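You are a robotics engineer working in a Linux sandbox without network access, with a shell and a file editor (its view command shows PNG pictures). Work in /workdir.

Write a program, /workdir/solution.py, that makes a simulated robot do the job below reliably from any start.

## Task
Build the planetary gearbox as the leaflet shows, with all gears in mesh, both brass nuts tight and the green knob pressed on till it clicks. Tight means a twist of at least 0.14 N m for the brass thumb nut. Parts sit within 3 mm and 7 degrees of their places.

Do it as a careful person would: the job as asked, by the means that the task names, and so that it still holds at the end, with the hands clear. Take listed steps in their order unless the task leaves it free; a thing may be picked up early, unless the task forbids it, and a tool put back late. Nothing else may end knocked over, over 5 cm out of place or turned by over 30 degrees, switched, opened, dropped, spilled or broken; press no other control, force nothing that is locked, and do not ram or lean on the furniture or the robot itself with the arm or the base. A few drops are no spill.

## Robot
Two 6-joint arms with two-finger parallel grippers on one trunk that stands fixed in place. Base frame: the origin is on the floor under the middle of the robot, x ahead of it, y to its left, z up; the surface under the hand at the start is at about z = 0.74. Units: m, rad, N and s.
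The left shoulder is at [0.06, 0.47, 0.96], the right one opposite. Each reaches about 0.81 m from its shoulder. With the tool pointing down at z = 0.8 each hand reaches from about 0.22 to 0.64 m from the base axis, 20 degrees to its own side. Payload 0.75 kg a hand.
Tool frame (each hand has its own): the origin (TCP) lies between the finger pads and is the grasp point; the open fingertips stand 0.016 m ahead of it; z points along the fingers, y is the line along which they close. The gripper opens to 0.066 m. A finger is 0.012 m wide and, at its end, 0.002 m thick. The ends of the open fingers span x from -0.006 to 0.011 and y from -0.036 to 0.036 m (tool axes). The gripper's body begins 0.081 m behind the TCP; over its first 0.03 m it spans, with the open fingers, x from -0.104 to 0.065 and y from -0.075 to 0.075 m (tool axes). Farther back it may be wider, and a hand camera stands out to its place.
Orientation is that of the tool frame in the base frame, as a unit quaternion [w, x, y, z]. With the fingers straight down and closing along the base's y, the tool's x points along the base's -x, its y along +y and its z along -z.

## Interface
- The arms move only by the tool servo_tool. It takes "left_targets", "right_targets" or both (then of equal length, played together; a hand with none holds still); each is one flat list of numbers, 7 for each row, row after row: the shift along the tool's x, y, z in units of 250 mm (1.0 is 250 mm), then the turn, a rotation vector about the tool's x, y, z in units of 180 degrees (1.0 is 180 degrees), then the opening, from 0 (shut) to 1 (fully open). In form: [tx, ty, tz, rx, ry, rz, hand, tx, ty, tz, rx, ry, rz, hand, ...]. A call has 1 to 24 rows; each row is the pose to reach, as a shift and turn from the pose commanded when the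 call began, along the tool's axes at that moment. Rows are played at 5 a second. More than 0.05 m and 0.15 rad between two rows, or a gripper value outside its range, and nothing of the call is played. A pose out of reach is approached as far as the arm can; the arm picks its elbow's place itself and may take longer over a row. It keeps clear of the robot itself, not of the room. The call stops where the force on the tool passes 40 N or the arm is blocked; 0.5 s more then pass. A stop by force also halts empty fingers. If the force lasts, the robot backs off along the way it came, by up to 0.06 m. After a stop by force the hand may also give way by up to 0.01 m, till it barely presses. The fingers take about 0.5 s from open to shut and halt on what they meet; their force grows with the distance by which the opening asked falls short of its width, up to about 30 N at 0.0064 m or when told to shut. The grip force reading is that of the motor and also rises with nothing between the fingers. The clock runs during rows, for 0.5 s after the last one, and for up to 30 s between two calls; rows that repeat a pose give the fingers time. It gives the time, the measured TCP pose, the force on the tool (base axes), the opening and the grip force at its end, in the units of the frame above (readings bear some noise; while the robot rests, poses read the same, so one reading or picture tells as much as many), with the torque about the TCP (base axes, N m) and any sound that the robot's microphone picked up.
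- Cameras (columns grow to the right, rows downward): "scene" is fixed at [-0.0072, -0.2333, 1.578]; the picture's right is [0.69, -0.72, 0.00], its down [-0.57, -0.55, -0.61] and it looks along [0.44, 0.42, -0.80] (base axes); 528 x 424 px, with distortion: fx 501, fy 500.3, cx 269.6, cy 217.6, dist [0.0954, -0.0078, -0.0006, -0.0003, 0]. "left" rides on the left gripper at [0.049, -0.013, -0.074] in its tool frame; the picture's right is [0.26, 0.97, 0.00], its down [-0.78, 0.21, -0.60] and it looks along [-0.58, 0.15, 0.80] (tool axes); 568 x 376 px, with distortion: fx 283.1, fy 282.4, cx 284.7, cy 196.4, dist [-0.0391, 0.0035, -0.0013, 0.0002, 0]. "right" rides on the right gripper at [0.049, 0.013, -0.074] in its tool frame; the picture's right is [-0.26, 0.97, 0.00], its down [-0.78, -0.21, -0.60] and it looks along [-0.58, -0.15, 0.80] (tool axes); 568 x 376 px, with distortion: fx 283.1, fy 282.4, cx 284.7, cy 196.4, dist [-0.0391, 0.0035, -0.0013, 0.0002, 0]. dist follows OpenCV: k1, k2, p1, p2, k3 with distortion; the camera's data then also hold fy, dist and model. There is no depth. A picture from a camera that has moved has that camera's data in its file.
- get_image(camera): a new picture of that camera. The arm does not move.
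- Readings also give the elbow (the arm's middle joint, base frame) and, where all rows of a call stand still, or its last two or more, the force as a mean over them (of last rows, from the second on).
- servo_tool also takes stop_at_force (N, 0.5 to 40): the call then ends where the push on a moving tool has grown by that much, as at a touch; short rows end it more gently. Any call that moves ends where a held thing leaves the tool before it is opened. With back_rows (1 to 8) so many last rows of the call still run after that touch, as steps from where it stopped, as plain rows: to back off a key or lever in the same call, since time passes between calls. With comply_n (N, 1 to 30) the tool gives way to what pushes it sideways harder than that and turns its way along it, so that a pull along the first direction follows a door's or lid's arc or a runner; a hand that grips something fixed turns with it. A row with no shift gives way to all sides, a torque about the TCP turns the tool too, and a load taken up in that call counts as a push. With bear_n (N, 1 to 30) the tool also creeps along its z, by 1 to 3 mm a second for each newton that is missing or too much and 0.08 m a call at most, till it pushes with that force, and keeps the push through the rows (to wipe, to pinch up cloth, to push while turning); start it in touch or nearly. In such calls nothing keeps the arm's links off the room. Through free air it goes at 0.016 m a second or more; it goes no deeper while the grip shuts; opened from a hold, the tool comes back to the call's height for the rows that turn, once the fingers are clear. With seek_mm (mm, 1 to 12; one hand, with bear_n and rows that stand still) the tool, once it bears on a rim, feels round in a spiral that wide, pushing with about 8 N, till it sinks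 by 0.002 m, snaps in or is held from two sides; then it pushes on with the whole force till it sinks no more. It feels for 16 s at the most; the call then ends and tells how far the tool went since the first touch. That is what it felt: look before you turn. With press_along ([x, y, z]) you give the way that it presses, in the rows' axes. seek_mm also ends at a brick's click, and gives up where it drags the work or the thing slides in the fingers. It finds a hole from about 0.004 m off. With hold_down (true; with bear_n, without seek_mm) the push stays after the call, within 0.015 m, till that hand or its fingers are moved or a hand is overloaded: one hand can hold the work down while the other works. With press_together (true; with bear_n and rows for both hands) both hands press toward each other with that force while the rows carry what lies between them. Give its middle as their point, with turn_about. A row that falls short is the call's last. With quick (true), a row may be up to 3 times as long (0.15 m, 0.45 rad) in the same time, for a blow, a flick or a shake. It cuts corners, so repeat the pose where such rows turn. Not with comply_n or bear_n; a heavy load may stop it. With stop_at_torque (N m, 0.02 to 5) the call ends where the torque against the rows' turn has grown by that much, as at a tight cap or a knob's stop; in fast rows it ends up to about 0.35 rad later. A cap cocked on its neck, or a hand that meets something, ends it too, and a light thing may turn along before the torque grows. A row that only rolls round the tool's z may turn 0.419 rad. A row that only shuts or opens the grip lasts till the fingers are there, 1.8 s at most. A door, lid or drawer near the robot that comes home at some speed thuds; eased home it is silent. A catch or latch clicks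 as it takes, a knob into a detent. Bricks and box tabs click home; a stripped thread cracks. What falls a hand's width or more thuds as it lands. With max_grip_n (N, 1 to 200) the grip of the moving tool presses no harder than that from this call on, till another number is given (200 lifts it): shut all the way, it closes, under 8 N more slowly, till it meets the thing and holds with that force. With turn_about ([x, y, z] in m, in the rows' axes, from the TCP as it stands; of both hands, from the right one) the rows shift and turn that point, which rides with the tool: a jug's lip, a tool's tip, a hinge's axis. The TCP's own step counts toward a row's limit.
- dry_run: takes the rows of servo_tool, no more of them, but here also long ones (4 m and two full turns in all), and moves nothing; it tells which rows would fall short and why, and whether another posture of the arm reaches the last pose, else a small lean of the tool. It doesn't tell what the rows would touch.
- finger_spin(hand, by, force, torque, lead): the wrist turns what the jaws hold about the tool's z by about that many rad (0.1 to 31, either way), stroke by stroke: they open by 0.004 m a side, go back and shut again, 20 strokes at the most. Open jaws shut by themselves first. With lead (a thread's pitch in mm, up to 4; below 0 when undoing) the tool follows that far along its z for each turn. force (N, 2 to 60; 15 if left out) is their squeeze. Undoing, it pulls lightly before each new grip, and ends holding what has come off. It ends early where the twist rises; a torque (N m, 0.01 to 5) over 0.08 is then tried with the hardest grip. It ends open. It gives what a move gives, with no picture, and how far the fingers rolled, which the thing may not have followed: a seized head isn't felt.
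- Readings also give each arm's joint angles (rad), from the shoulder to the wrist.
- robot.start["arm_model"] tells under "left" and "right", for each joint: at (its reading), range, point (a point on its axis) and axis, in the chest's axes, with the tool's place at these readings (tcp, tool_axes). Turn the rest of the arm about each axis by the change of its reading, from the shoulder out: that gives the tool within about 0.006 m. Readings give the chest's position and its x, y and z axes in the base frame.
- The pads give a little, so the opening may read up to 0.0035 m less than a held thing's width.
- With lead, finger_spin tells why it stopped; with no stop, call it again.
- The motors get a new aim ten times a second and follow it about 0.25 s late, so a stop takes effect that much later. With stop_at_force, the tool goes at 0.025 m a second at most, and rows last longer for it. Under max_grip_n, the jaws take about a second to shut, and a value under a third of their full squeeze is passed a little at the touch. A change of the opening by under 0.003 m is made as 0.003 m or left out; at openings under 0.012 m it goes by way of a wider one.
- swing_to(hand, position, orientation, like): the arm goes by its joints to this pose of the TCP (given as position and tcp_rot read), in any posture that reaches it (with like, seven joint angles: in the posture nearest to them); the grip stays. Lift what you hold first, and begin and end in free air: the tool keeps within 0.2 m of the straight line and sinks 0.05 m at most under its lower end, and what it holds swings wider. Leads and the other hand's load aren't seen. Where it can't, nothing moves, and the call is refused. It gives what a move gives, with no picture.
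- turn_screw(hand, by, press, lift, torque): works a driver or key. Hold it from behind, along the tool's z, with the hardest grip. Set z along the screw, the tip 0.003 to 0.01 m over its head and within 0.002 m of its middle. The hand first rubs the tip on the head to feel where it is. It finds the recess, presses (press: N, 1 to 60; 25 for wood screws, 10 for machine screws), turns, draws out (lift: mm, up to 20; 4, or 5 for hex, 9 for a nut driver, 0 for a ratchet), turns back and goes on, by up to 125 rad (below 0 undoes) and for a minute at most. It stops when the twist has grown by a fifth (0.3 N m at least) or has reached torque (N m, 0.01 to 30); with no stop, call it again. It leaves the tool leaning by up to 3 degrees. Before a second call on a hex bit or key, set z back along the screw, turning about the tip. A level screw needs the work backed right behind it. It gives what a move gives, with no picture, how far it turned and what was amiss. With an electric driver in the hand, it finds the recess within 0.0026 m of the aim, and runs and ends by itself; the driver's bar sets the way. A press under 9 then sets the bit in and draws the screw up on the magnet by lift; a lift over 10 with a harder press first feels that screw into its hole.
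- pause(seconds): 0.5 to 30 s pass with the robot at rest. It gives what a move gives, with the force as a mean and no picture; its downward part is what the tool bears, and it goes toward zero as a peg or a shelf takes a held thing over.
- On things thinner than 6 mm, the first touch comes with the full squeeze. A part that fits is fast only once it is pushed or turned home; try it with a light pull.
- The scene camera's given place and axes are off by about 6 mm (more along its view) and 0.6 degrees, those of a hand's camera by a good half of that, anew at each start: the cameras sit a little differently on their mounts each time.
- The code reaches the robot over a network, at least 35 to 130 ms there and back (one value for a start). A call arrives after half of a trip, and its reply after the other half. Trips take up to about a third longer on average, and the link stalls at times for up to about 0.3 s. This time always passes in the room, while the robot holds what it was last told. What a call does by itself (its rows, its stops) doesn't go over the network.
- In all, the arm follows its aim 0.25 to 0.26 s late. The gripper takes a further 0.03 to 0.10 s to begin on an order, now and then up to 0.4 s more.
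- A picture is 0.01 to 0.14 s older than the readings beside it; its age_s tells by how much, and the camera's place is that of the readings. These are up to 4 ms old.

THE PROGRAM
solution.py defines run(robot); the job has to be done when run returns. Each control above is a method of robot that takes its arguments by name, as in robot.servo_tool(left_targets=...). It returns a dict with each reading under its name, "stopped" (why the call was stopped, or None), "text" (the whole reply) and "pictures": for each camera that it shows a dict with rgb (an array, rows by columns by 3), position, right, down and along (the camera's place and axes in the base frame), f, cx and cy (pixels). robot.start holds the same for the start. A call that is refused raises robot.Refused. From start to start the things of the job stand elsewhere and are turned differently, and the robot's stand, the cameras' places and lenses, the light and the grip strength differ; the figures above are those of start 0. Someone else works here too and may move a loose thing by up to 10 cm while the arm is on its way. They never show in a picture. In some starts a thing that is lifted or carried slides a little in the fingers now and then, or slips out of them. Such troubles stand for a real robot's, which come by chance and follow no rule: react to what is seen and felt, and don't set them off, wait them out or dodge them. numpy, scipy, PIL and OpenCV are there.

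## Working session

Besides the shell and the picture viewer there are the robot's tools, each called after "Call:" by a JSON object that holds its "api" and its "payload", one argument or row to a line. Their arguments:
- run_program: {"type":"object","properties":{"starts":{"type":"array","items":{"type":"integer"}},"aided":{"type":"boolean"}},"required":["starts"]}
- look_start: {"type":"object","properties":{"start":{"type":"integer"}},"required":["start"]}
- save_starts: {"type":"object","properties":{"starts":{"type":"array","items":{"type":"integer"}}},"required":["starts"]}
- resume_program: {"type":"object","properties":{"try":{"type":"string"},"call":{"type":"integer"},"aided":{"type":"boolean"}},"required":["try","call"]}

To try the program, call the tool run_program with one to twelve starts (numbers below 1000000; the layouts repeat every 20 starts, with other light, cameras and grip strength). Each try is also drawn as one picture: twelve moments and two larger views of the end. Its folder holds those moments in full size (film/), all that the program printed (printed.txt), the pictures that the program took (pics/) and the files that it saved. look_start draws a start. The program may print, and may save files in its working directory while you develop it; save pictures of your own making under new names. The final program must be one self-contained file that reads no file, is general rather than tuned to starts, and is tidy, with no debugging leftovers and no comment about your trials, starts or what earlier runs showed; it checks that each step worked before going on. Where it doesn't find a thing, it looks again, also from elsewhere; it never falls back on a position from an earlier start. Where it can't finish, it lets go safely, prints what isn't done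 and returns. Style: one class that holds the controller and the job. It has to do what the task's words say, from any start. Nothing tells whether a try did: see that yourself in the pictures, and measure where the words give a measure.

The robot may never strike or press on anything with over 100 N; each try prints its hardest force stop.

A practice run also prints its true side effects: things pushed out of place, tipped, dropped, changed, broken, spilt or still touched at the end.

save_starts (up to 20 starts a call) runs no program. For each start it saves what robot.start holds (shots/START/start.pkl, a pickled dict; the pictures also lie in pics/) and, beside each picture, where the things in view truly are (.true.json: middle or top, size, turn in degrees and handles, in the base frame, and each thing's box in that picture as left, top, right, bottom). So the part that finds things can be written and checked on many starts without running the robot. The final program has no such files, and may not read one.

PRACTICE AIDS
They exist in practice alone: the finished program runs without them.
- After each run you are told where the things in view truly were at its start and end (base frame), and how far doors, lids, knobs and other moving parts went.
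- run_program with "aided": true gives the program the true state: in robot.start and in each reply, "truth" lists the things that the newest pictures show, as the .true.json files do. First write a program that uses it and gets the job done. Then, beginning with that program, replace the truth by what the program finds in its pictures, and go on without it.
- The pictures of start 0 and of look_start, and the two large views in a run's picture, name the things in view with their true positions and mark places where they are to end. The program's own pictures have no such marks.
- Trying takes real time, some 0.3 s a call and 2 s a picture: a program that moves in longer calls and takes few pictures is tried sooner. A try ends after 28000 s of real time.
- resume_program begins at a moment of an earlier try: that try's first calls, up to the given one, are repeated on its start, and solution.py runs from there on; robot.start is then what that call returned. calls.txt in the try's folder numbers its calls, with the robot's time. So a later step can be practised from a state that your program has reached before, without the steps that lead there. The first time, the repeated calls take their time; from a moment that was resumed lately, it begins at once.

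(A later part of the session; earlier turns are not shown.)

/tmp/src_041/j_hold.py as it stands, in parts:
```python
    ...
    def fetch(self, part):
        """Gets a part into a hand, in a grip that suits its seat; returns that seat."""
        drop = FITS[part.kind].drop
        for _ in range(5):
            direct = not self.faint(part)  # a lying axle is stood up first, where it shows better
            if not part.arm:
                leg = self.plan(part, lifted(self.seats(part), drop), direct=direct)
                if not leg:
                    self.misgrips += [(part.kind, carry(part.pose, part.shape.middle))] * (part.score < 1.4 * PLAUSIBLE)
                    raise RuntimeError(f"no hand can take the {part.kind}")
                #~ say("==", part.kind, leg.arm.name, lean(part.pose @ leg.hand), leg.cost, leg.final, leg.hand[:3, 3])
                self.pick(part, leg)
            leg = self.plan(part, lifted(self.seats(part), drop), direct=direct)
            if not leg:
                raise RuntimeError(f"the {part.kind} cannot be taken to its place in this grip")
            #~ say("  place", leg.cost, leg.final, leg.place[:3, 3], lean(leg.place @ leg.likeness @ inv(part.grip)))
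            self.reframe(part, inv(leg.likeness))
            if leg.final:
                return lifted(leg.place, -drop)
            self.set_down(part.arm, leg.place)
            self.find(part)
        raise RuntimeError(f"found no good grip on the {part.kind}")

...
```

Call:
{"api": "run_program", "payload": {
  "starts": [127,130,139,146,142,149,155,153],
  "aided": true
}}

```text
start 127: the program ran to its end; ended at 1516 s after 791 calls; force stops 0; side effects: none; picture: runs/041_start127/film.png
truly, at the start (base frame, m): black ball bearing middle [0.535, 0.215, 0.756], turned -90.0 degrees; teal planet carrier middle [0.468, 0.399, 0.752], turned -138.0 degrees; steel planet axle middle [0.434, 0.071, 0.745], turned 142.0 degrees; orange planet gear middle [0.545, -0.05, 0.759], turned -90.0 degrees; steel planet axle middle [0.461, 0.279, 0.764], turned -37.0 degrees; orange planet gear middle [0.55, -0.161, 0.759], turned 156.0 degrees; steel planet axle middle [0.534, 0.173, 0.764], turned -5.0 degrees; orange planet gear middle [0.49, -0.114, 0.759], turned 42.0 degrees; grey ring gear middle [0.649, 0.236, 0.759], turned 11.0 degrees; yellow sun gear middle [0.598, -0.29, 0.763], turned 154.0 degrees; white gearbox cover middle [0.669, -0.147, 0.758], turned -58.0 degrees; brass thumb nut middle [0.459, -0.038, 0.758], turned -10.0 degrees; brass thumb nut middle [0.441, -0.076, 0.749], turned 91.0 degrees; green drive knob middle [0.473, -0.188, 0.759], turned -2.0 degrees; black gearbox housing middle [0.58, 0.07, 0.779], turned -90.0 degrees; gearbox kit board middle [0.58, 0.07, 0.75], turned -90.0 degrees
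truly, at the end (base frame, m): black ball bearing middle [0.58, 0.07, 0.762], turned -1.0 degrees; teal planet carrier middle [0.573, 0.072, 0.767], turned 77.0 degrees; steel planet axle middle [0.589, 0.042, 0.78], turned -65.0 degrees; orange planet gear middle [0.551, 0.076, 0.783], turned -108.0 degrees; steel planet axle middle [0.551, 0.077, 0.78], turned 40.0 degrees; orange planet gear middle [0.601, 0.092, 0.783], turned 158.0 degrees; steel planet axle middle [0.601, 0.092, 0.78], turned 65.0 degrees; orange planet gear middle [0.589, 0.042, 0.783], turned 161.0 degrees; grey ring gear middle [0.581, 0.069, 0.783], turned 90.0 degrees; yellow sun gear middle [0.58, 0.07, 0.792], turned 129.0 degrees; white gearbox cover middle [0.669, -0.147, 0.758], turned -58.0 degrees; brass thumb nut middle [0.507, -0.067, 0.758], turned -20.0 degrees; brass thumb nut middle [0.441, -0.076, 0.749], turned 89.0 degrees; green drive knob middle [0.473, -0.188, 0.759], turned -2.0 degrees
Trying again: can't multiply sequence by non-int of type 'numpy.bool'.
Trying again: can't multiply sequence by non-int of type 'numpy.bool'.
Trying again: can't multiply sequence by non-int of type 'numpy.bool'.
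Trying again: can't multiply sequence by non-int of type 'numpy.bool'.
Trying again: can't multiply sequence by non-int of type 'numpy.bool'.
Giving up: can't multiply sequence by non-int of type 'numpy.bool'.
Not done: cover, nut, nut, knob.
calls 791 cpu 170 MB 541

start 130: the program ran to its end; ended at 2372 s after 1242 calls; force stops 0; side effects: none; picture: runs/041_start130/film.png
truly, at the start (base frame, m): black ball bearing middle [0.448, 0.33, 0.756], turned 97.0 degrees; teal planet carrier middle [0.333, 0.267, 0.749], turned 74.0 degrees; steel planet axle middle [0.338, -0.055, 0.752], turned -138.0 degrees; orange planet gear middle [0.445, -0.1, 0.759], turned -90.0 degrees; steel planet axle middle [0.308, 0.003, 0.745], turned 91.0 degrees; orange planet gear middle [0.445, -0.155, 0.759], turned -90.0 degrees; steel planet axle middle [0.354, -0.114, 0.764], turned -26.0 degrees; orange planet gear middle [0.445, -0.21, 0.759], turned -90.0 degrees; grey ring gear middle [0.534, 0.281, 0.759], turned 89.0 degrees; yellow sun gear middle [0.47, -0.336, 0.763], turned -155.0 degrees; white gearbox cover middle [0.542, -0.175, 0.758], turned -90.0 degrees; brass thumb nut middle [0.326, 0.141, 0.746], turned 32.0 degrees; brass thumb nut middle [0.385, -0.13, 0.758], turned 71.0 degrees; green drive knob middle [0.332, -0.181, 0.747], turned 83.0 degrees; black gearbox housing middle [0.48, 0.02, 0.779], turned -90.0 degrees; gearbox kit board middle [0.48, 0.02, 0.75], turned -90.0 degrees
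truly, at the end (base frame, m): teal planet carrier middle [0.487, 0.018, 0.767], turned -109.0 degrees; orange planet gear middle [0.474, 0.05, 0.783], turned 172.0 degrees; orange planet gear middle [0.508, 0.011, 0.783], turned 141.0 degrees; orange planet gear middle [0.457, 0.0, 0.783], turned -127.0 degrees; grey ring gear middle [0.48, 0.02, 0.783], turned 90.0 degrees; yellow sun gear middle [0.48, 0.02, 0.792], turned -13.0 degrees; white gearbox cover middle [0.48, 0.02, 0.796], turned -90.0 degrees; brass thumb nut middle [0.48, 0.082, 0.805], turned -122.0 degrees; brass thumb nut middle [0.48, -0.042, 0.805], turned 154.0 degrees; green drive knob middle [0.48, 0.02, 0.812], turned -23.0 degrees
The gearbox is built.
calls 1242 cpu 187 MB 532

start 139: the program ran to its end; ended at 2029 s after 1055 calls; force stops 0; side effects: none; picture: runs/041_start139/film.png
truly, at the start (base frame, m): black ball bearing middle [0.41, 0.457, 0.756], turned 44.0 degrees; teal planet carrier middle [0.33, 0.452, 0.761], turned -33.0 degrees; steel planet axle middle [0.356, 0.354, 0.764], turned 145.0 degrees; orange planet gear middle [0.395, 0.05, 0.759], turned -90.0 degrees; steel planet axle middle [0.445, 0.4, 0.764], turned 159.0 degrees; orange planet gear middle [0.395, -0.005, 0.759], turned -90.0 degrees; steel planet axle middle [0.38, 0.274, 0.764], turned -70.0 degrees; orange planet gear middle [0.395, -0.06, 0.759], turned -90.0 degrees; grey ring gear middle [0.528, 0.338, 0.759], turned -82.0 degrees; yellow sun gear middle [0.393, -0.198, 0.763], turned 128.0 degrees; white gearbox cover middle [0.517, -0.081, 0.758], turned 174.0 degrees; brass thumb nut middle [0.352, 0.026, 0.758], turned -179.0 degrees; brass thumb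 nut middle [0.311, -0.038, 0.758], turned 136.0 degrees; green drive knob middle [0.525, 0.019, 0.759], turned 24.0 degrees; black gearbox housing middle [0.43, 0.17, 0.779], turned -90.0 degrees; gearbox kit board middle [0.43, 0.17, 0.75], turned -90.0 degrees
truly, at the end (base frame, m): teal planet carrier middle [0.433, 0.162, 0.767], turned -165.0 degrees; steel planet axle middle [0.402, 0.177, 0.78], turned -33.0 degrees; orange planet gear middle [0.439, 0.14, 0.783], turned -19.0 degrees; steel planet axle middle [0.452, 0.19, 0.78], turned -91.0 degrees; orange planet gear middle [0.402, 0.177, 0.783], turned 101.0 degrees; steel planet axle middle [0.438, 0.14, 0.78], turned 30.0 degrees; orange planet gear middle [0.452, 0.191, 0.783], turned -48.0 degrees; grey ring gear middle [0.43, 0.169, 0.783], turned 89.0 degrees; yellow sun gear middle [0.431, 0.169, 0.792], turned 154.0 degrees; white gearbox cover middle [0.431, 0.169, 0.796], turned 89.0 degrees; brass thumb nut middle [0.43, 0.107, 0.805], turned 170.0 degrees; green drive knob middle [0.431, 0.169, 0.812], turned 67.0 degrees; black gearbox housing middle [0.431, 0.169, 0.779], turned -90.0 degrees; gearbox kit board middle [0.43, 0.17, 0.75], turned -90.0 degrees; blue cloth middle [0.614, 0.615, 0.763], its own corners [[0.537, 0.638, 0.741], [0.544, 0.526, 0.747], [0.691, 0.649, 0.741], [0.598, 0.676, 0.758]], 21% lying open
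Trying again: the fingers did not close on the cover as planned.
The gearbox is built.
calls 1055 cpu 189 MB 440

start 146: the program ran to its end; ended at 2781 s after 1509 calls; force stops 2, the hardest at 40 N; side effects: none; picture: runs/041_start146/film.png
truly, at the start (base frame, m): black ball bearing middle [0.596, 0.426, 0.756], turned 56.0 degrees; teal planet carrier middle [0.454, 0.246, 0.76], turned -174.0 degrees; steel planet axle middle [0.405, 0.375, 0.745], turned 87.0 degrees; orange planet gear middle [0.537, 0.01, 0.759], turned -169.0 degrees; steel planet axle middle [0.563, 0.226, 0.764], turned -117.0 degrees; orange planet gear middle [0.545, -0.055, 0.759], turned -90.0 degrees; steel planet axle middle [0.439, 0.084, 0.752], turned 101.0 degrees; orange planet gear middle [0.525, -0.129, 0.759], turned -126.0 degrees; grey ring gear middle [0.642, 0.315, 0.759], turned -90.0 degrees; yellow sun gear middle [0.473, -0.191, 0.775], turned -82.0 degrees; white gearbox cover middle [0.642, -0.075, 0.758], turned -90.0 degrees; brass thumb nut middle [0.477, 0.004, 0.758], turned 83.0 degrees; brass thumb nut middle [0.436, -0.143, 0.746], turned 87.0 degrees; green drive knob middle [0.433, -0.086, 0.753], turned -123.0 degrees; black gearbox housing middle [0.58, 0.12, 0.779], turned -90.0 degrees
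truly, at the end (base frame, m): teal planet carrier middle [0.583, 0.127, 0.767], turned -15.0 degrees; orange planet gear middle [0.552, 0.112, 0.783], turned -136.0 degrees; steel planet axle middle [0.552, 0.112, 0.78], turned 27.0 degrees; orange planet gear middle [0.589, 0.148, 0.783], turned -136.0 degrees; steel planet axle middle [0.602, 0.098, 0.78], turned 48.0 degrees; orange planet gear middle [0.602, 0.098, 0.783], turned 14.0 degrees; grey ring gear middle [0.581, 0.12, 0.783], turned -90.0 degrees; yellow sun gear middle [0.581, 0.12, 0.792], turned -118.0 degrees; white gearbox cover middle [0.581, 0.12, 0.796], turned -90.0 degrees; brass thumb nut middle [0.58, 0.057, 0.805], turned 13.0 degrees; brass thumb nut middle [0.581, 0.181, 0.805], turned -104.0 degrees; green drive knob middle [0.581, 0.12, 0.812], turned 173.0 degrees
Trying again: the cover does not go in.
The gearbox is built.
calls 1509 cpu 226 MB 514

start 142: the program ran to its end; ended at 2401 s after 1239 calls; force stops 0; side effects: none; picture: runs/041_start142/film.png
truly, at the start (base frame, m): black ball bearing middle [0.39, 0.182, 0.756], turned 21.0 degrees; teal planet carrier middle [0.286, 0.288, 0.75], turned 98.0 degrees; steel planet axle middle [0.278, 0.216, 0.745], turned -79.0 degrees; orange planet gear middle [0.294, 0.056, 0.756], turned 142.0 degrees; steel planet axle middle [0.395, 0.217, 0.764], turned 73.0 degrees; orange planet gear middle [0.395, -0.105, 0.759], turned -90.0 degrees; steel planet axle middle [0.441, 0.218, 0.764], turned -116.0 degrees; orange planet gear middle [0.395, -0.16, 0.759], turned -90.0 degrees; grey ring gear middle [0.484, 0.319, 0.759], turned -25.0 degrees; yellow sun gear middle [0.382, -0.32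, 0.753], turned 171.0 degrees; white gearbox cover middle [0.513, -0.151, 0.758], turned -16.0 degrees; brass thumb nut middle [0.461, -0.043, 0.758], turned -172.0 degrees; brass thumb nut middle [0.281, -0.153, 0.746], turned -102.0 degrees; green drive knob middle [0.348, -0.211, 0.759], turned 179.0 degrees; black gearbox housing middle [0.43, 0.07, 0.779], turned -90.0 degrees; gearbox kit board middle [0.43, 0.07, 0.75], turned -90.0 degrees
truly, at the end (base frame, m): teal planet carrier middle [0.432, 0.063, 0.767], turned -170.0 degrees; orange planet gear middle [0.454, 0.089, 0.783], turned -156.0 degrees; steel planet axle middle [0.403, 0.08, 0.78], turned -61.0 degrees; orange planet gear middle [0.403, 0.081, 0.783], turned 55.0 degrees; steel planet axle middle [0.454, 0.09, 0.78], turned 54.0 degrees; grey ring gear middle [0.431, 0.07, 0.783], turned 90.0 degrees; yellow sun gear middle [0.431, 0.07, 0.792], turned 100.0 degrees; white gearbox cover middle [0.431, 0.07, 0.796], turned 90.0 degrees; brass thumb nut middle [0.431, 0.132, 0.805], turned 136.0 degrees; blue cloth middle [0.614, 0.515, 0.763], its own corners [[0.537, 0.538, 0.741], [0.544, 0.426, 0.747], [0.691, 0.549, 0.741], [0.598, 0.576, 0.758]], 21% lying open
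Trying again: the fingers do not get round the sun.
Trying again: the fingers do not get round the sun.
Trying again: the fingers do not get round the sun.
Trying again: the fingers do not get round the sun.
Trying again: the fingers do not get round the sun.
The gearbox is built.
calls 1239 cpu 225 MB 527

start 149: the program ran to its end; ended at 1951 s after 1077 calls; force stops 0; side effects: none; picture: runs/041_start149/film.png
truly, at the start (base frame, m): black ball bearing middle [0.366, 0.331, 0.756], turned 91.0 degrees; teal planet carrier middle [0.375, 0.258, 0.762], turned -33.0 degrees; steel planet axle middle [0.451, 0.309, 0.764], turned -76.0 degrees; orange planet gear middle [0.395, -0.1, 0.759], turned -90.0 degrees; steel planet axle middle [0.277, 0.212, 0.745], turned -111.0 degrees; orange planet gear middle [0.375, -0.203, 0.759], turned -45.0 degrees; steel planet axle middle [0.29, 0.321, 0.752], turned -127.0 degrees; orange planet gear middle [0.276, -0.134, 0.747], turned -105.0 degrees; grey ring gear middle [0.492, 0.215, 0.759], turned -90.0 degrees; yellow sun gear middle [0.323, -0.359, 0.757], turned 2.0 degrees; white gearbox cover middle [0.52, -0.224, 0.758], turned 63.0 degrees; brass thumb nut middle [0.308, -0.089, 0.758], turned -176.0 degrees; brass thumb nut middle [0.288, -0.241, 0.746], turned 116.0 degrees; green drive knob middle [0.321, -0.196, 0.759], turned 85.0 degrees; black gearbox housing middle [0.43, 0.02, 0.779], turned -90.0 degrees; gearbox kit board middle [0.43, 0.02, 0.75], turned -90.0 degrees
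truly, at the end (base frame, m): teal planet carrier middle [0.436, 0.015, 0.767], turned -135.0 degrees; orange planet gear middle [0.452, 0.0, 0.783], turned 12.0 degrees; orange planet gear middle [0.402, 0.012, 0.783], turned 12.0 degrees; orange planet gear middle [0.438, 0.049, 0.783], turned 162.0 degrees; grey ring gear middle [0.43, 0.02, 0.783], turned 90.0 degrees; yellow sun gear middle [0.43, 0.021, 0.792], turned -145.0 degrees; white gearbox cover middle [0.43, 0.02, 0.796], turned 90.0 degrees; brass thumb nut middle [0.43, -0.042, 0.805], turned 157.0 degrees; brass thumb nut middle [0.43, 0.082, 0.805], turned -40.0 degrees; green drive knob middle [0.43, 0.021, 0.812], turned -63.0 degrees; blue cloth middle [0.614, 0.465, 0.763], its own corners [[0.537, 0.488, 0.741], [0.544, 0.376, 0.747], [0.691, 0.499, 0.741], [0.598, 0.526, 0.758]], 21% lying open
The gearbox is built.
calls 1077 cpu 151 MB 514

start 155: the program ran to its end; ended at 2316 s after 1228 calls; force stops 0; side effects: none; picture: runs/041_start155/film.png
truly, at the start (base frame, m): black ball bearing middle [0.502, 0.302, 0.756], turned 178.0 degrees; teal planet carrier middle [0.454, 0.425, 0.76], turned 127.0 degrees; steel planet axle middle [0.382, -0.002, 0.745], turned 91.0 degrees; orange planet gear middle [0.495, 0.0, 0.759], turned -90.0 degrees; steel planet axle middle [0.384, 0.253, 0.745], turned 91.0 degrees; orange planet gear middle [0.495, -0.055, 0.759], turned -90.0 degrees; steel planet axle middle [0.552, 0.216, 0.764], turned -134.0 degrees; orange planet gear middle [0.385, -0.186, 0.753], turned -50.0 degrees; grey ring gear middle [0.592, 0.315, 0.759], turned -90.0 degrees; yellow sun gear middle [0.611, -0.183, 0.775], turned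 -150.0 degrees; white gearbox cover middle [0.592, -0.075, 0.758], turned -90.0 degrees; brass thumb nut middle [0.432, -0.01, 0.758], turned -90.0 degrees; brass thumb nut middle [0.387, -0.06, 0.746], turned 105.0 degrees; green drive knob middle [0.451, -0.109, 0.759], turned 80.0 degrees; black gearbox housing middle [0.53, 0.12, 0.779], turned -90.0 degrees; gearbox kit board middle [0.53, 0.12, 0.75], turned -90.0 degrees
truly, at the end (base frame, m): teal planet carrier middle [0.531, 0.126, 0.767], turned 2.0 degrees; steel planet axle middle [0.505, 0.103, 0.78], turned -66.0 degrees; orange planet gear middle [0.53, 0.149, 0.783], turned -20.0 degrees; steel planet axle middle [0.558, 0.105, 0.78], turned -81.0 degrees; orange planet gear middle [0.505, 0.103, 0.783], turned -169.0 degrees; orange planet gear middle [0.557, 0.105, 0.783], turned -110.0 degrees; grey ring gear middle [0.53, 0.119, 0.783], turned -90.0 degrees; yellow sun gear middle [0.531, 0.119, 0.792], turned -112.0 degrees; white gearbox cover middle [0.53, 0.119, 0.796], turned -90.0 degrees; brass thumb nut middle [0.531, 0.057, 0.805], turned -51.0 degrees; brass thumb nut middle [0.531, 0.181, 0.805], turned -33.0 degrees; green drive knob middle [0.531, 0.119, 0.812], turned 12.0 degrees
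The gearbox is built.
calls 1228 cpu 201 MB 533

start 153: the program ran to its end; ended at 2161 s after 1102 calls; force stops 0; side effects: none; picture: runs/041_start153/film.png
truly, at the start (base frame, m): black ball bearing middle [0.381, 0.243, 0.756], turned 35.0 degrees; teal planet carrier middle [0.282, 0.368, 0.749], turned 84.0 degrees; steel planet axle middle [0.431, 0.224, 0.764], turned 111.0 degrees; orange planet gear middle [0.395, 0.0, 0.759], turned -90.0 degrees; steel planet axle middle [0.434, 0.021, 0.764], turned 38.0 degrees; orange planet gear middle [0.395, -0.055, 0.759], turned -90.0 degrees; steel planet axle middle [0.291, 0.147, 0.752], turned -170.0 degrees; orange planet gear middle [0.395, -0.11, 0.759], turned -90.0 degrees; grey ring gear middle [0.509, 0.367, 0.759], turned 63.0 degrees; yellow sun gear middle [0.386, -0.254, 0.763], turned 68.0 degrees; white gearbox cover middle [0.522, -0.139, 0.758], turned -111.0 degrees; brass thumb nut middle [0.276, 0.045, 0.746], turned -177.0 degrees; brass thumb nut middle [0.349, -0.068, 0.758], turned -36.0 degrees; green drive knob middle [0.289, -0.184, 0.754], turned 129.0 degrees; black gearbox housing middle [0.43, 0.12, 0.779], turned -90.0 degrees; gearbox kit board middle [0.43, 0.12, 0.75], turned -90.0 degrees
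truly, at the end (base frame, m): steel planet axle middle [0.454, 0.102, 0.78], turned -147.0 degrees; orange planet gear middle [0.403, 0.109, 0.783], turned 31.0 degrees; steel planet axle middle [0.403, 0.109, 0.78], turned 7.0 degrees; orange planet gear middle [0.435, 0.15, 0.783], turned 2.0 degrees; orange planet gear middle [0.454, 0.101, 0.783], turned -149.0 degrees; grey ring gear middle [0.431, 0.12, 0.783], turned -90.0 degrees; yellow sun gear middle [0.43, 0.12, 0.792], turned -2.0 degrees; white gearbox cover middle [0.431, 0.12, 0.796], turned -90.0 degrees; brass thumb nut middle [0.43, 0.058, 0.805], turned -35.0 degrees; brass thumb nut middle [0.43, 0.182, 0.805], turned -51.0 degrees; green drive knob middle [0.43, 0.12, 0.812], turned 34.0 degrees; blue cloth middle [0.614, 0.565, 0.763], its own corners [[0.537, 0.588, 0.741], [0.544, 0.476, 0.747], [0.691, 0.599, 0.741], [0.598, 0.626, 0.758]], 21% lying open
The gearbox is built.
calls 1102 cpu 188 MB 418
```

```bash
cd /workdir; sed -i 's/\* (part.score < 1.4 \* PLAUSIBLE)/* bool(part.score < 1.4 * PLAUSIBLE)/' src/j_hold.py; grep -E "cover|MISSED" runs/041_start127/said.txt | cut -c1-150 | head; grep -h "MISSED" runs/041_*/said.txt | cut -c1-120; grep -E "== cover" -A3 runs/035_start107/said.txt | cut -c1-150; grep -E "  place" runs/035_start107/said.txt | tail -8; echo; awk -F'[][]' '$2>=440 && $2<=700' runs/041_start142/said.txt | grep -A200 "SNAP ring" | cut -c1-150 | head -90
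```

```text
[53] found cover 0.74 err [-0.1 -0.3  0.5] true [  89. -217.    6.] tilt 0/0
[123] MISSED nut err [18.  37.7  9.5] true [-139. -146.   -3.] tilt 0/32
[719]   inspect cover [0.68 0.7  0.07] err [0.2 0.1 0.5] true [  89. -217.    6.] tilt 0/0
[733]   inspect cover [0.72 0.75 0.14] err [0.2 0.  0.7] true [  89. -217.    6.] tilt 0/0
[747]   inspect cover [0.68 0.71 0.16] err [ 0.1 -0.   0.9] true [  89. -217.    6.] tilt 0/0
[761]   inspect cover [0.68 0.71 0.13] err [0.3 0.1 0.6] true [  89. -217.    6.] tilt 0/0
[775]   inspect cover [0.67 0.7  0.12] err [0.2 0.1 0.5] true [  89. -217.    6.] tilt 0/0
[789]   inspect cover [0.71 0.74 0.12] err [ 0.1 -0.1  0.9] true [  89. -217.    6.] tilt 0/0
[123] MISSED nut err [18.  37.7  9.5] true [-139. -146.   -3.] tilt 0/32
[822] == cover right 35.00 10.60 False [-28.5  -41.7    4.18]
[825]   sees cover 0.76 330 err [ 0.2 -0.   0.5] true [  89. -217.    6.] tilt 0/0
[827]   sees cover 0.73 280 err [ 0.2 -0.   0.5] true [  89. -217.    6.] tilt 0/0
[828]    reach [-0.84 -0.55] 9.00 0.78
--
[850] == cover left 35.00 4.32 True [41.7  28.5   4.18]
[854]   sees cover 0.72 375 err [0.  0.2 0.5] true [ -60. -144.    6.] tilt 0/0
[856]   sees cover 0.71 311 err [-0.   0.2  0.5] true [ -60. -144.    6.] tilt 0/0
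[857]    reach [0.03 0.33] 5.69 1.66
[756]   place 2.95 False [-96. -72.   1.] 20.41
[789]   place 0.21 True [ 0.8  -0.73 17.94] 25.26
[837]   place 7.06 False [ -60. -144.    1.] 34.39
[865]   place 0.48 True [ 0.37 -0.66 40.97] 35.01
[918]   place 0.21 True [ 0.58 61.5  53.21] 25.12
[1165]   place 0.86 True [ -0.78 -61.3   53.3 ] 39.04
[1612]   place 2.97 False [-108.  -72.    1.] 21.15
[1641]   place 0.24 True [-0.11  0.   56.85] 25.87

[507] SNAP ring
[512]   inspect sun [0.25 0.24] err [0.5 1.3 1. ] true [ -48. -390.    1.] tilt 112/117
[512] == sun right -37.01 4.16 False [ 0.42 -2.38 29.35]
[514]   sees sun 0.39 304 err [0.7 1.7 0. ] true [ -48. -390.    1.] tilt 118/117
[516]   sees sun 0.38 285 err [-0.9  0.8 -0.3] true [ -46. -390.    2.] tilt 118/117
[517]    reach [-1.87 -0.43] 16.31 23.27
[518]   sees sun 0.37 289 err [-1.4 -0.4 -0.2] true [ -45. -389.    2.] tilt 118/117
[518]   at [-11.95   0.16 -11.56   2.51  -0.39  -1.51]
[518] TROUBLE the fingers do not get round the sun 
[518] SNAP trouble
[529]   inspect sun [0.33 0.24] err [-0.2 -0.1  0.7] true [ -47. -388.    1.] tilt 116/117
[529] == sun right 41.33 4.44 False [ 0.83 -2.27 29.35]
[532]   sees sun 0.37 133 err [-0.5  0.5  1.7] true [ -47. -388.    1.] tilt 113/117
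[534]   sees sun 0.34 169 err [-0.6  0.7  1.3] true [ -47. -388.    1.] tilt 113/117
[535]    reach [-2.47 -0.31] 9.44 4.41
[536]   sees sun 0.14 158 err [-4.7  0.8  0.3] true [ -43. -388.    2.] tilt 113/117
[536]   at [ 6.18  2.28 -7.19 -0.39  0.09 -0.01]
[536] TROUBLE the fingers do not get round the sun 
[536] SNAP trouble
[547]   inspect sun [0.   0.35 0.04] err [0.1 0.3 0.1] true [ -27. -398.    2.] tilt 117/117
[547] == sun right -38.47 5.05 False [-2.13 -1.23 29.57]
[549]   sees sun 0.41 304 err [ 0.3  0.6 -0.2] true [ -27. -398.    2.] tilt 119/117
[551]   sees sun 0.37 289 err [ 0.2 -0.1  0.7] true [ -27. -397.    1.] tilt 119/117
[552]    reach [-0.72 -7.04] 14.73 11.24
[553]   sees sun 0.17 289 err [ 0.2 -4.1  0.8] true [ -27. -393.    1.] tilt 119/117
[553]   at [-13.01   5.22  -7.22  -0.4   -1.09  -0.59]
[553] TROUBLE the fingers do not get round the sun 
[553] SNAP trouble
[554] STOP right stopped in row 3 (right hand): the held thing left the tool; the commanded pose is now the [ 0.08  0.41  2.39  1.87  0.62 -2.33] []
[565]   inspect sun [0.36 0.35] err [-0.5  0.3  1.2] true [ -25. -394.    1.] tilt 116/117
[565] == sun right 32.24 5.37 False [-2.16 -1.25 29.78]
[568]   sees sun 0.34 201 err [-0.2  0.5  1.4] true [ -25. -394.    1.] tilt 115/117
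[570]   sees sun 0.35 236 err [-0.1  0.6  1.1] true [ -25. -394.    1.] tilt 115/117
[571]    reach [-2.51 -0.62] 11.08 4.79
[572]   sees sun 0.35 234 err [ 0.2 -0.2  0.4] true [ -25. -393.    2.] tilt 115/116
[572]   at [ 7.08  0.42 -9.27 -0.44  1.21 -0.23]
[572] TROUBLE the fingers do not get round the sun 
[572] SNAP trouble
[582]   inspect sun [0.34 0.33] err [0.4 0.5 0.7] true [ -25. -393.    1.] tilt 117/117
[582] == sun right -37.70 5.63 False [-2.13 -1.23 29.57]
[584]   sees sun 0.41 293 err [0.4 0.8 0.5] true [ -25. -393.    1.] tilt 118/117
[586]   sees sun 0.37 291 err [0.  0.1 0.8] true [ -25. -392.    1.] tilt 118/117
[587]    reach [-2.59 -2.51] 11.25 6.89
[588]   sees sun 0.31 256 err [-3.6 -2.1  1.9] true [ -22. -391.    1.] tilt 118/117
[588]   at [-10.24   1.03  -4.46  -0.09  -0.82  -0.84]
[588] TROUBLE the fingers do not get round the sun 
[588] SNAP trouble
[600]   inspect sun [0.35 0.35] err [0.3 0.6 0.8] true [ -22. -391.    1.] tilt 117/117
[600] == sun right 33.01 6.55 False [-2.16 -1.25 29.78]
[603]   sees sun 0.35 188 err [0.7 0.8 1.4] true [ -22. -391.    1.] tilt 115/117
[605]   sees sun 0.34 230 err [0.6 0.9 1.1] true [ -22. -391.    1.] tilt 115/117
[606]    reach [2.01 0.56] 5.00 -2.90
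[607]    reach [1.94 0.93] 1.33 -3.10
[608]    reach [-0.46  0.37] 0.63 -2.51
[609]   sees sun 0.33 255 err [0.6 0.9 0.9] true [ -22. -391.    1.] tilt 115/117
[609]   at [ 0.69  0.29 -1.12 -0.47  0.52 -0.27]
[610]   shut 10.50 12.00 [ 0.29  0.12 -1.03 -0.43  0.35 -0.1 ]
[612]   sees sun 0.37 212 err [0.4 0.7 0.5] true [ -21. -394.   25.] tilt 115/116
[612]   regain 0.37 0.21 0.33 0.32 [-0.66 -0.35  0.46 -0.   -0.93 -0.72]
[612]   grip 10.50 [ 0.22 -0.08 -0.7  -0.85  0.38  0.13]
[612]   place 4.41 False [-90.42 -99.66   3.21] -55.62
[616]   sees sun 0.23 199 err [ 0.3 -0.5  0.4] true [-96. -90.  43.] tilt 28/31
[616]   regain 0.23 0.24 0.23 0.21 [ 1.86  0.1  -0.36  0.53 -2.4   4.48]
[617]    reach [ 0.34 -0.88] 7.53 -1.67
[618]    reach [ 0.41 -0.15] 2.52 -2.03
[619]    reach [0.58 0.22] -0.69 -1.70
[627]   inspect sun [0.62 0.63] err [-0.4 -0.5  0.1] true [-94. -90.  22.] tilt 28/29
[627] == sun left -2.86 0.39 True [-0.53  0.91 27.73]
[631]   sees sun 0.50 181 err [-0.7  0.2  0.6] true [-94. -90.  22.] tilt 28/29
[633]   sees sun 0.53 177 err [-0.7  0.2  0.8] true [-94. -90.  22.] tilt 28/29
[634]    reach [-0.02 -0.81] 6.84 0.03
[635]    reach [-1.19  0.77] 3.68 -0.18
[636]    reach [-0.99 -0.57] 0.75 -1.11
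[637]   sees sun 0.47 161 err [-0.6  0.1  0.4] true [-94. -90.  22.] tilt 29/29
[637]   at [ 0.    1.09 -1.    0.17  0.67  0.09]
[638]   shut 10.50 12.00 [-0.04  0.95 -0.73  0.27  0.62  0.08]
[640]   sees sun 0.60 125 err [-0.8  0.4  0.8] true [-92. -90.  48.] tilt 29/29
[640]   grip 10.50 [-0.05  0.35 -1.03 -0.38  1.17  0.57]
[640]   place 0.22 True [ 0.16 -0.36 17.92] 26.19
[640] SNAP held sun
[643]   sees sun 0.51 123 err [0.3 0.1 1. ] true [ 0.  1. 67.] tilt 0/2
[645]   sees sun 0.48 120 err [-0.3  0.   0.3] true [-2.  2. 57.] tilt 1/1
[645]    in [ 2.65 -2.45] 17.33 -0.15 tilt 0.59 F -0.79 0
[647]   sees sun 0.50 123 err [-0.4  0.3  0.4] true [ 0.  0. 57.] tilt 0/1
[647]    in [ 0.58 -0.54] 17.48 -0.04 tilt 0.19 F -1.57 0
[649]   sees sun 0.48 122 err [-0.2  0.1  0.2] true [ 0.  0. 55.] tilt 0/1
[649]    in [ 0.46 -0.15] 15.26 -0.18 tilt 0.33 F -0.84 0
[651]   sees sun 0.49 122 err [ 0.3 -0.3 -0.2] true [ 0.  0. 53.] tilt 0/1
[651]    in [-0.11  0.15] 12.88 -0.01 tilt 0.30 F -0.12 0
[653]   sees sun 0.55 118 err [-0.2 -0.2  0.2] true [ 1.  0. 49.] tilt 0/1
```

```bash
cd /workdir; ls; ls runs | tail -30; wc -c src/*.py
```

```text
dev
pics
runs
shots
solution.py
src
start0
summ.py
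summ.txt
v
036_start112
036_start113
036_start114
036_start115
037_start103
038_start103
039_start101
039_start114
039_start116
039_start117
039_start118
039_start120
039_start125
039_start128
040_start119
040_start122
040_start123
040_start126
040_start127
040_start129
040_start130
040_start135
041_start127
041_start130
041_start139
041_start142
041_start146
041_start149
041_start153
041_start155
  2031 src/a_math.py
  5614 src/b_shape.py
  3846 src/c_kit.py
 13591 src/d_see.py
  4620 src/e_hand.py
  3746 src/e_kin.py
  1548 src/e_land.py
 10828 src/e_search.py
  4626 src/e_take.py
  9265 src/f_core.py
  8459 src/g_move.py
  7719 src/h_look.py
  8009 src/i_find.py
  6278 src/i_plan.py
 11884 src/j_hold.py
  6474 src/j_nuts.py
 10634 src/k_job.py
119172 total
```

```bash
cd /workdir; cat src/i_plan.py src/e_take.py
```

```text
    # ------------------------------------------------------------ planning

    def obstacles(self, part):
        height = self.terrain(without=part)
        return [fenced(height, radius) for radius in (1, 4, 9)]

    def hand_costs(self, arm, hands, opening, maps):
        """What speaks against these hand poses: strained joints, tight room, a low camera, earlier setbacks."""
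        costs = np.full(len(hands), np.inf)
        k = np.flatnonzero(hands[:, 2, 2] < -STEEPEST)
        costs[k] = (strain(self.joints(arm, hands[k])) + 0.5 * strain(self.joints(arm, lifted(hands[k], 25)))
                    + 1.2 * (1 + hands[k, 2, 2]) + 3 * hands[k, 2, 1] ** 2
                    + 0.8 * (1 + hands[k, 2, :3] @ arm.mount[:3, 2]) + 15 * leaning(hands[k], 55 * DEG))
        for hand in self.setbacks:
            costs[k] += 1.2 * np.exp(-(((hands[k] - hand) / [0.45, 0.45, 0.45, 15]) ** 2).sum((1, 2)))
        tips, rest = hand_skin(opening)
        for points, height, least, enough in ((tips, maps[0], 0, 2.5), (rest, maps[1], 3, 14),
                                              (tips, maps[1], -np.inf, 0), (rest, maps[2], -np.inf, 3)):
            k = np.flatnonzero(np.isfinite(costs))
            room = clearance(hands[k], points, height)
            lack = np.clip((enough - room) / (enough - least if least > -np.inf else 4), 0, 1)
            costs[k] += np.where(room < least, np.inf, lack ** 2)
        return costs

    def grip_costs(self, arm, poses, same, grips, play, maps, final=False):
        """For each pose of a part and each grip, the least cost and the number of its likeness.

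        The final pose calls for fine steering, which a hand does badly when it is strained or leans far.
        """
        costs = np.full((len(poses), len(same), len(grips.hands)), np.inf)
        frames = poses[:, None] @ same
        rise = frames[:, :, 2, :3] @ grips.hands[:, :3, 1:3].transpose(2, 1, 0)[:, None]
        level = np.abs(rise[0]) < np.abs(rise[0]).min(1, keepdims=True) + (0.6 if len(poses) == 1 else 0.05)
        for width in np.unique(grips.widths):
            i, j, k = np.nonzero((rise[1] < -STEEPEST) & level & (grips.widths == width))
            hands = frames[i, j] @ grips.hands[k]
            cost = self.hand_costs(arm, hands, min(WIDE, width + play), maps)
            costs[i, j, k] = 1.5 * cost + 14 * leaning(hands, 44 * DEG) if final else cost
        return costs.min(1) + grips.costs, costs.argmin(1)

    def free_places(self, part, turns):
        """The poses in which a part, turned in these ways, would touch clear spots of the board near both arms."""
        shape, margin = self.shapes[part.kind], 14 if part.kind in ("axle", "sun") else 6
        height = widened(self.terrain(without=part), margin)
        spots = np.array([shift(x, y) for x in range(-114, 91, 6) for y in range(-270, 271, 6)])
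        reach = np.max([np.linalg.norm(spots[:, :3, 3] - arm.shoulder[:3, 3], axis=1) for arm in self.arms], 0)
        spots, places = spots[reach.argsort()], []
        for turned in turns @ shift(*-shape.middle):
            cloud = carry(turned, shape.cloud)
            free = spots[(clearance(spots, thinned(cloud * [1, 1, 0], 4), height) > -0.5)
                         & (spots[:, 0, 3] + max(cloud[:, 0].min(), -30) - margin > -130)]
            for _ in range(20):
                if len(free):
                    places.append(lifted(free[0] @ turned, -cloud[:, 2].min()))
                    free = free[np.hypot(*(free[:, :2, 3] - free[0, :2, 3]).T) > 42]
        return np.reshape(places, (-1, 4, 4))

    def plan(self, part, goals, regrip=True, direct=True):
        """The first leg of the cheapest way to take a part to one of the goals, maybe by new grips.

        It tells the arm, the hand's pose in the part, the width, and where to take the part.
        """
        shape, maps, grips = self.shapes[part.kind], self.obstacles(part), self.grips[part.kind]
        same, here = likenesses(part.kind, shape), likenesses(part.kind, shape, part.pose)
        if part.arm:
            mine = Record(hands=inv(part.grip)[None], widths=np.array([part.width]), costs=np.zeros(1))
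            starts = [(part.arm, mine, np.zeros(1), np.eye(4)[None])]
        else:
            picks = [self.grip_costs(arm, part.pose[None], here, grips, PICK_PLAY, maps) for arm in self.arms]
            starts = [(arm, grips, costs[0], here[which[0]]) for arm, (costs, which) in zip(self.arms, picks)]

        def best_leg(poses, onward, final):
            legs = []
            for arm, held, costs, frames in starts:
                usable = np.flatnonzero(np.isfinite(costs))
                if len(usable) and len(poses):
                    some = Record(**{name: value[usable] for name, value in vars(held).items()})
                    ends, which = self.grip_costs(arm, poses, same, some, PLACE_PLAY, maps, final)
                    total = costs[usable] + ends + onward[:, None]
                    i, k = np.unravel_index(total.argmin(), total.shape)
                    legs.append(Record(cost=total[i, k], arm=arm, hand=frames[usable[k]] @ some.hands[k], final=final,
                                       width=some.widths[k], goal=i, place=poses[i], likeness=same[which[i, k]]))
            return min(legs, key=lambda leg: leg.cost, default=Record(cost=np.inf))

        leg = best_leg(goals, np.zeros(len(goals)), True) if direct else Record(cost=np.inf)
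        if regrip and leg.cost > REGRIP + 1:
            places = self.free_places(part, resting_turns(part.kind))
            ends = np.array([self.grip_costs(arm, goals, same, grips, PLACE_PLAY, maps, True)[0].min(0)
                             for arm in self.arms])
            stops = np.array([self.grip_costs(arm, places, same, grips, PICK_PLAY, maps)[0] for arm in self.arms])
            for _ in range(3 * bool(len(places))):
                onward = (stops + ends[:, None]).min((0, 2)) + REGRIP
                ends = np.minimum(ends, (stops + onward[:, None]).min(1))
            if len(places):
                onward += REGRIP * (not direct) * (places[:, 2, 2] < 0.5)
                leg = min(leg, best_leg(lifted(places, 1), onward, False), key=lambda leg: leg.cost)
        return leg if np.isfinite(leg.cost) else None


# ---------------------------------------------------------------- grips

# Where each kind can be gripped: the hand's turns about the part's axis (degrees), the point
# between the fingers, the width there, and where the tips may be from that point (aside, beyond, cost).
DEEP = ((0, 2.5, 0), (0, 0, 0.4))
SITES = {
    "bearing": [([0], (0, 0, 6.5), 26, ((0, 1.5, 0), (0, 0.6, 0.4), (3, 2, 0.3), (-3, 2, 0.3)))],
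    "carrier": [([0], (18, 0, 12), 16, DEEP)],
    "axle": [([0], (0, 0, 17), 10, DEEP), ([0], (0, 0, 14), 10, ((0, 0, 0.6),))],
    "planet": [([0], (0, 0, 8), 34.4, DEEP)],
    "ring": [(range(25, 160, 10), (0, 48.7, 7), 10.8, DEEP)],
    "sun": [([0, 10, 20], (0, 0, 30), 12, DEEP), ([0], (0, 0, 15), 34.4, ((0, 2, 1.2),))],
    "cover": [(range(0, 180, 15), (0, 0, 11), 26.2, ((0, 3.5, 0), (0, 1.5, 0.3), (0, 0.5, 0.8))),
              (range(25, 160, 10), (0, 50.5, 5), 7, ((0, 1, 1.5),))],
    "nut": [([0], (0, 0, 8.5), 20.5, DEEP), ([0], (0, 0, 7), 20.5, ((0, 0, 0.6),))],
    "knob": [([0], (0, 0, 7.5), 31.2, DEEP)],
}
# The tilts, besides upright, in which a kind can be laid down for a new grip.
LYING = {"axle": [90], "nut": [90], "knob": [90], "sun": [29, 117]}
STEEPEST = np.cos(63 * DEG)


def make_grips(kind, shape):
    """The ways to hold a part: hand poses in the part's frame, with their widths and costs."""
    hands, widths, costs = [], [], []
    leans = np.arange(-180, 180, 5) * DEG
    for angles, point, width, depths in SITES[kind]:
        rolls = about(2, [0, np.pi] if any(point[:2]) else [0])
        turns = (about(2, np.array(angles) * DEG)[:, None, None] @ shift(*point) @ rolls[:, None] @ DOWN
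                 @ about(1, leans)).reshape(-1, 4, 4)
        tips, rest = hand_skin(width + 2.5)
        points = np.vstack([tips + (1.5, 0, 0), tips - (1.5, 0, 0), rest])
        for aside, depth, cost in depths:
            poses = np.array([hand for hand in turns @ shift(aside, 0, depth) if not filled(shape, carry(hand, points)).any()])
            hands.append(poses)
            widths += [width] * len(poses)
            costs += [cost] * len(poses)
    return Record(hands=np.vstack(hands), widths=np.array(widths), costs=np.array(costs, float))


def likenesses(kind, shape, where=np.eye(4)):
    """The moves, in its own frame, after which a part at this pose looks the same."""
    level = 0 if PERIODS[kind] else np.arctan2(where[2, 1], where[2, 0])
    spins = about(2, level + np.arange(0, 2 * np.pi - 0.01, PERIODS[kind] or 10 * DEG))
    if kind in TWO_FACED:
        return np.r_[spins, spins @ shift(z=shape.hi[2]) @ turn(y=np.pi)]
    return spins


def resting_turns(kind):
    """The turns in which a part stays put on a level top."""
    upright = about(2, np.arange(0, PERIODS[kind] or 0.1, 15 * DEG))
    return np.array([*upright, *(turn(z=a * DEG) @ turn(y=t * DEG) for t in LYING.get(kind, []) for a in range(0, 360, 30))])


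def leaning(hands, free):
    """How much farther than this angle the hands lean from straight down."""
    return np.maximum(np.arccos(np.clip(-hands[:, 2, 2], -1, 1)) - free, 0)


def backing(hand):
    """The way up that keeps a thing between the open fingers."""
    return unit(UP - hand[:3, 1] * hand[2, 1])


def backed(hand, distance):
    return shift(*distance * backing(hand)) @ hand


PICK_PLAY, PLACE_PLAY, REGRIP = 9.0, 3.0, 2.5
# The turn by which the seat of a kind repeats, where its turn matters.
TOOTH = 30 * DEG
KEYED = {"planet": TOOTH, "ring": np.pi, "sun": TOOTH, "cover": np.pi}
MESH_PLAY = 5.5 * DEG  # the chamfers of the ring turn a planet into mesh from this far off
# For each kind, heights above its place: where it first meets what guides it there, where it may be
# let go, and up to where it counts as seated (a nut or the knob stands proud till it is made fast);
# then how far aside and how tilted it may seem at that height, where it can only be in its place.
FITS = {kind: Record(entry=entry, drop=drop, seated=seated, aside=aside, slant=slant * DEG)
        for kind, entry, drop, seated, aside, slant in (
            ("bearing", 5, 3, 4, 3, 6.5), ("carrier", 7, 1.5, 3.5, 4, 6.5), ("axle", 8, 1.5, 6, 7, 30),
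            ("planet", 16, 2, 4, 5, 10), ("ring", 30, 2, 2.2, 4, 6.5), ("sun", 14, 1, 4, 4, 8),
            ("cover", 23, 3, 2.5, 4, 6.5), ("nut", 7.8, 6.3, 9.5, 3.5, 14), ("knob", 11, 4, 8.2, 3.5, 12))}
# Turning a nut: the fingers' opening, the step of a stroke and the thread's pitch.
NUT_GAP, NOTCH, PITCH = 30.0, 6 * DEG, 1.0
SPARE = 1.2
THREAD = 6.1 + SPARE  # the advance that a nut is given: its way down the stud and some to spare
SNUG, TIGHT = 0.09, 0.15  # N m
```

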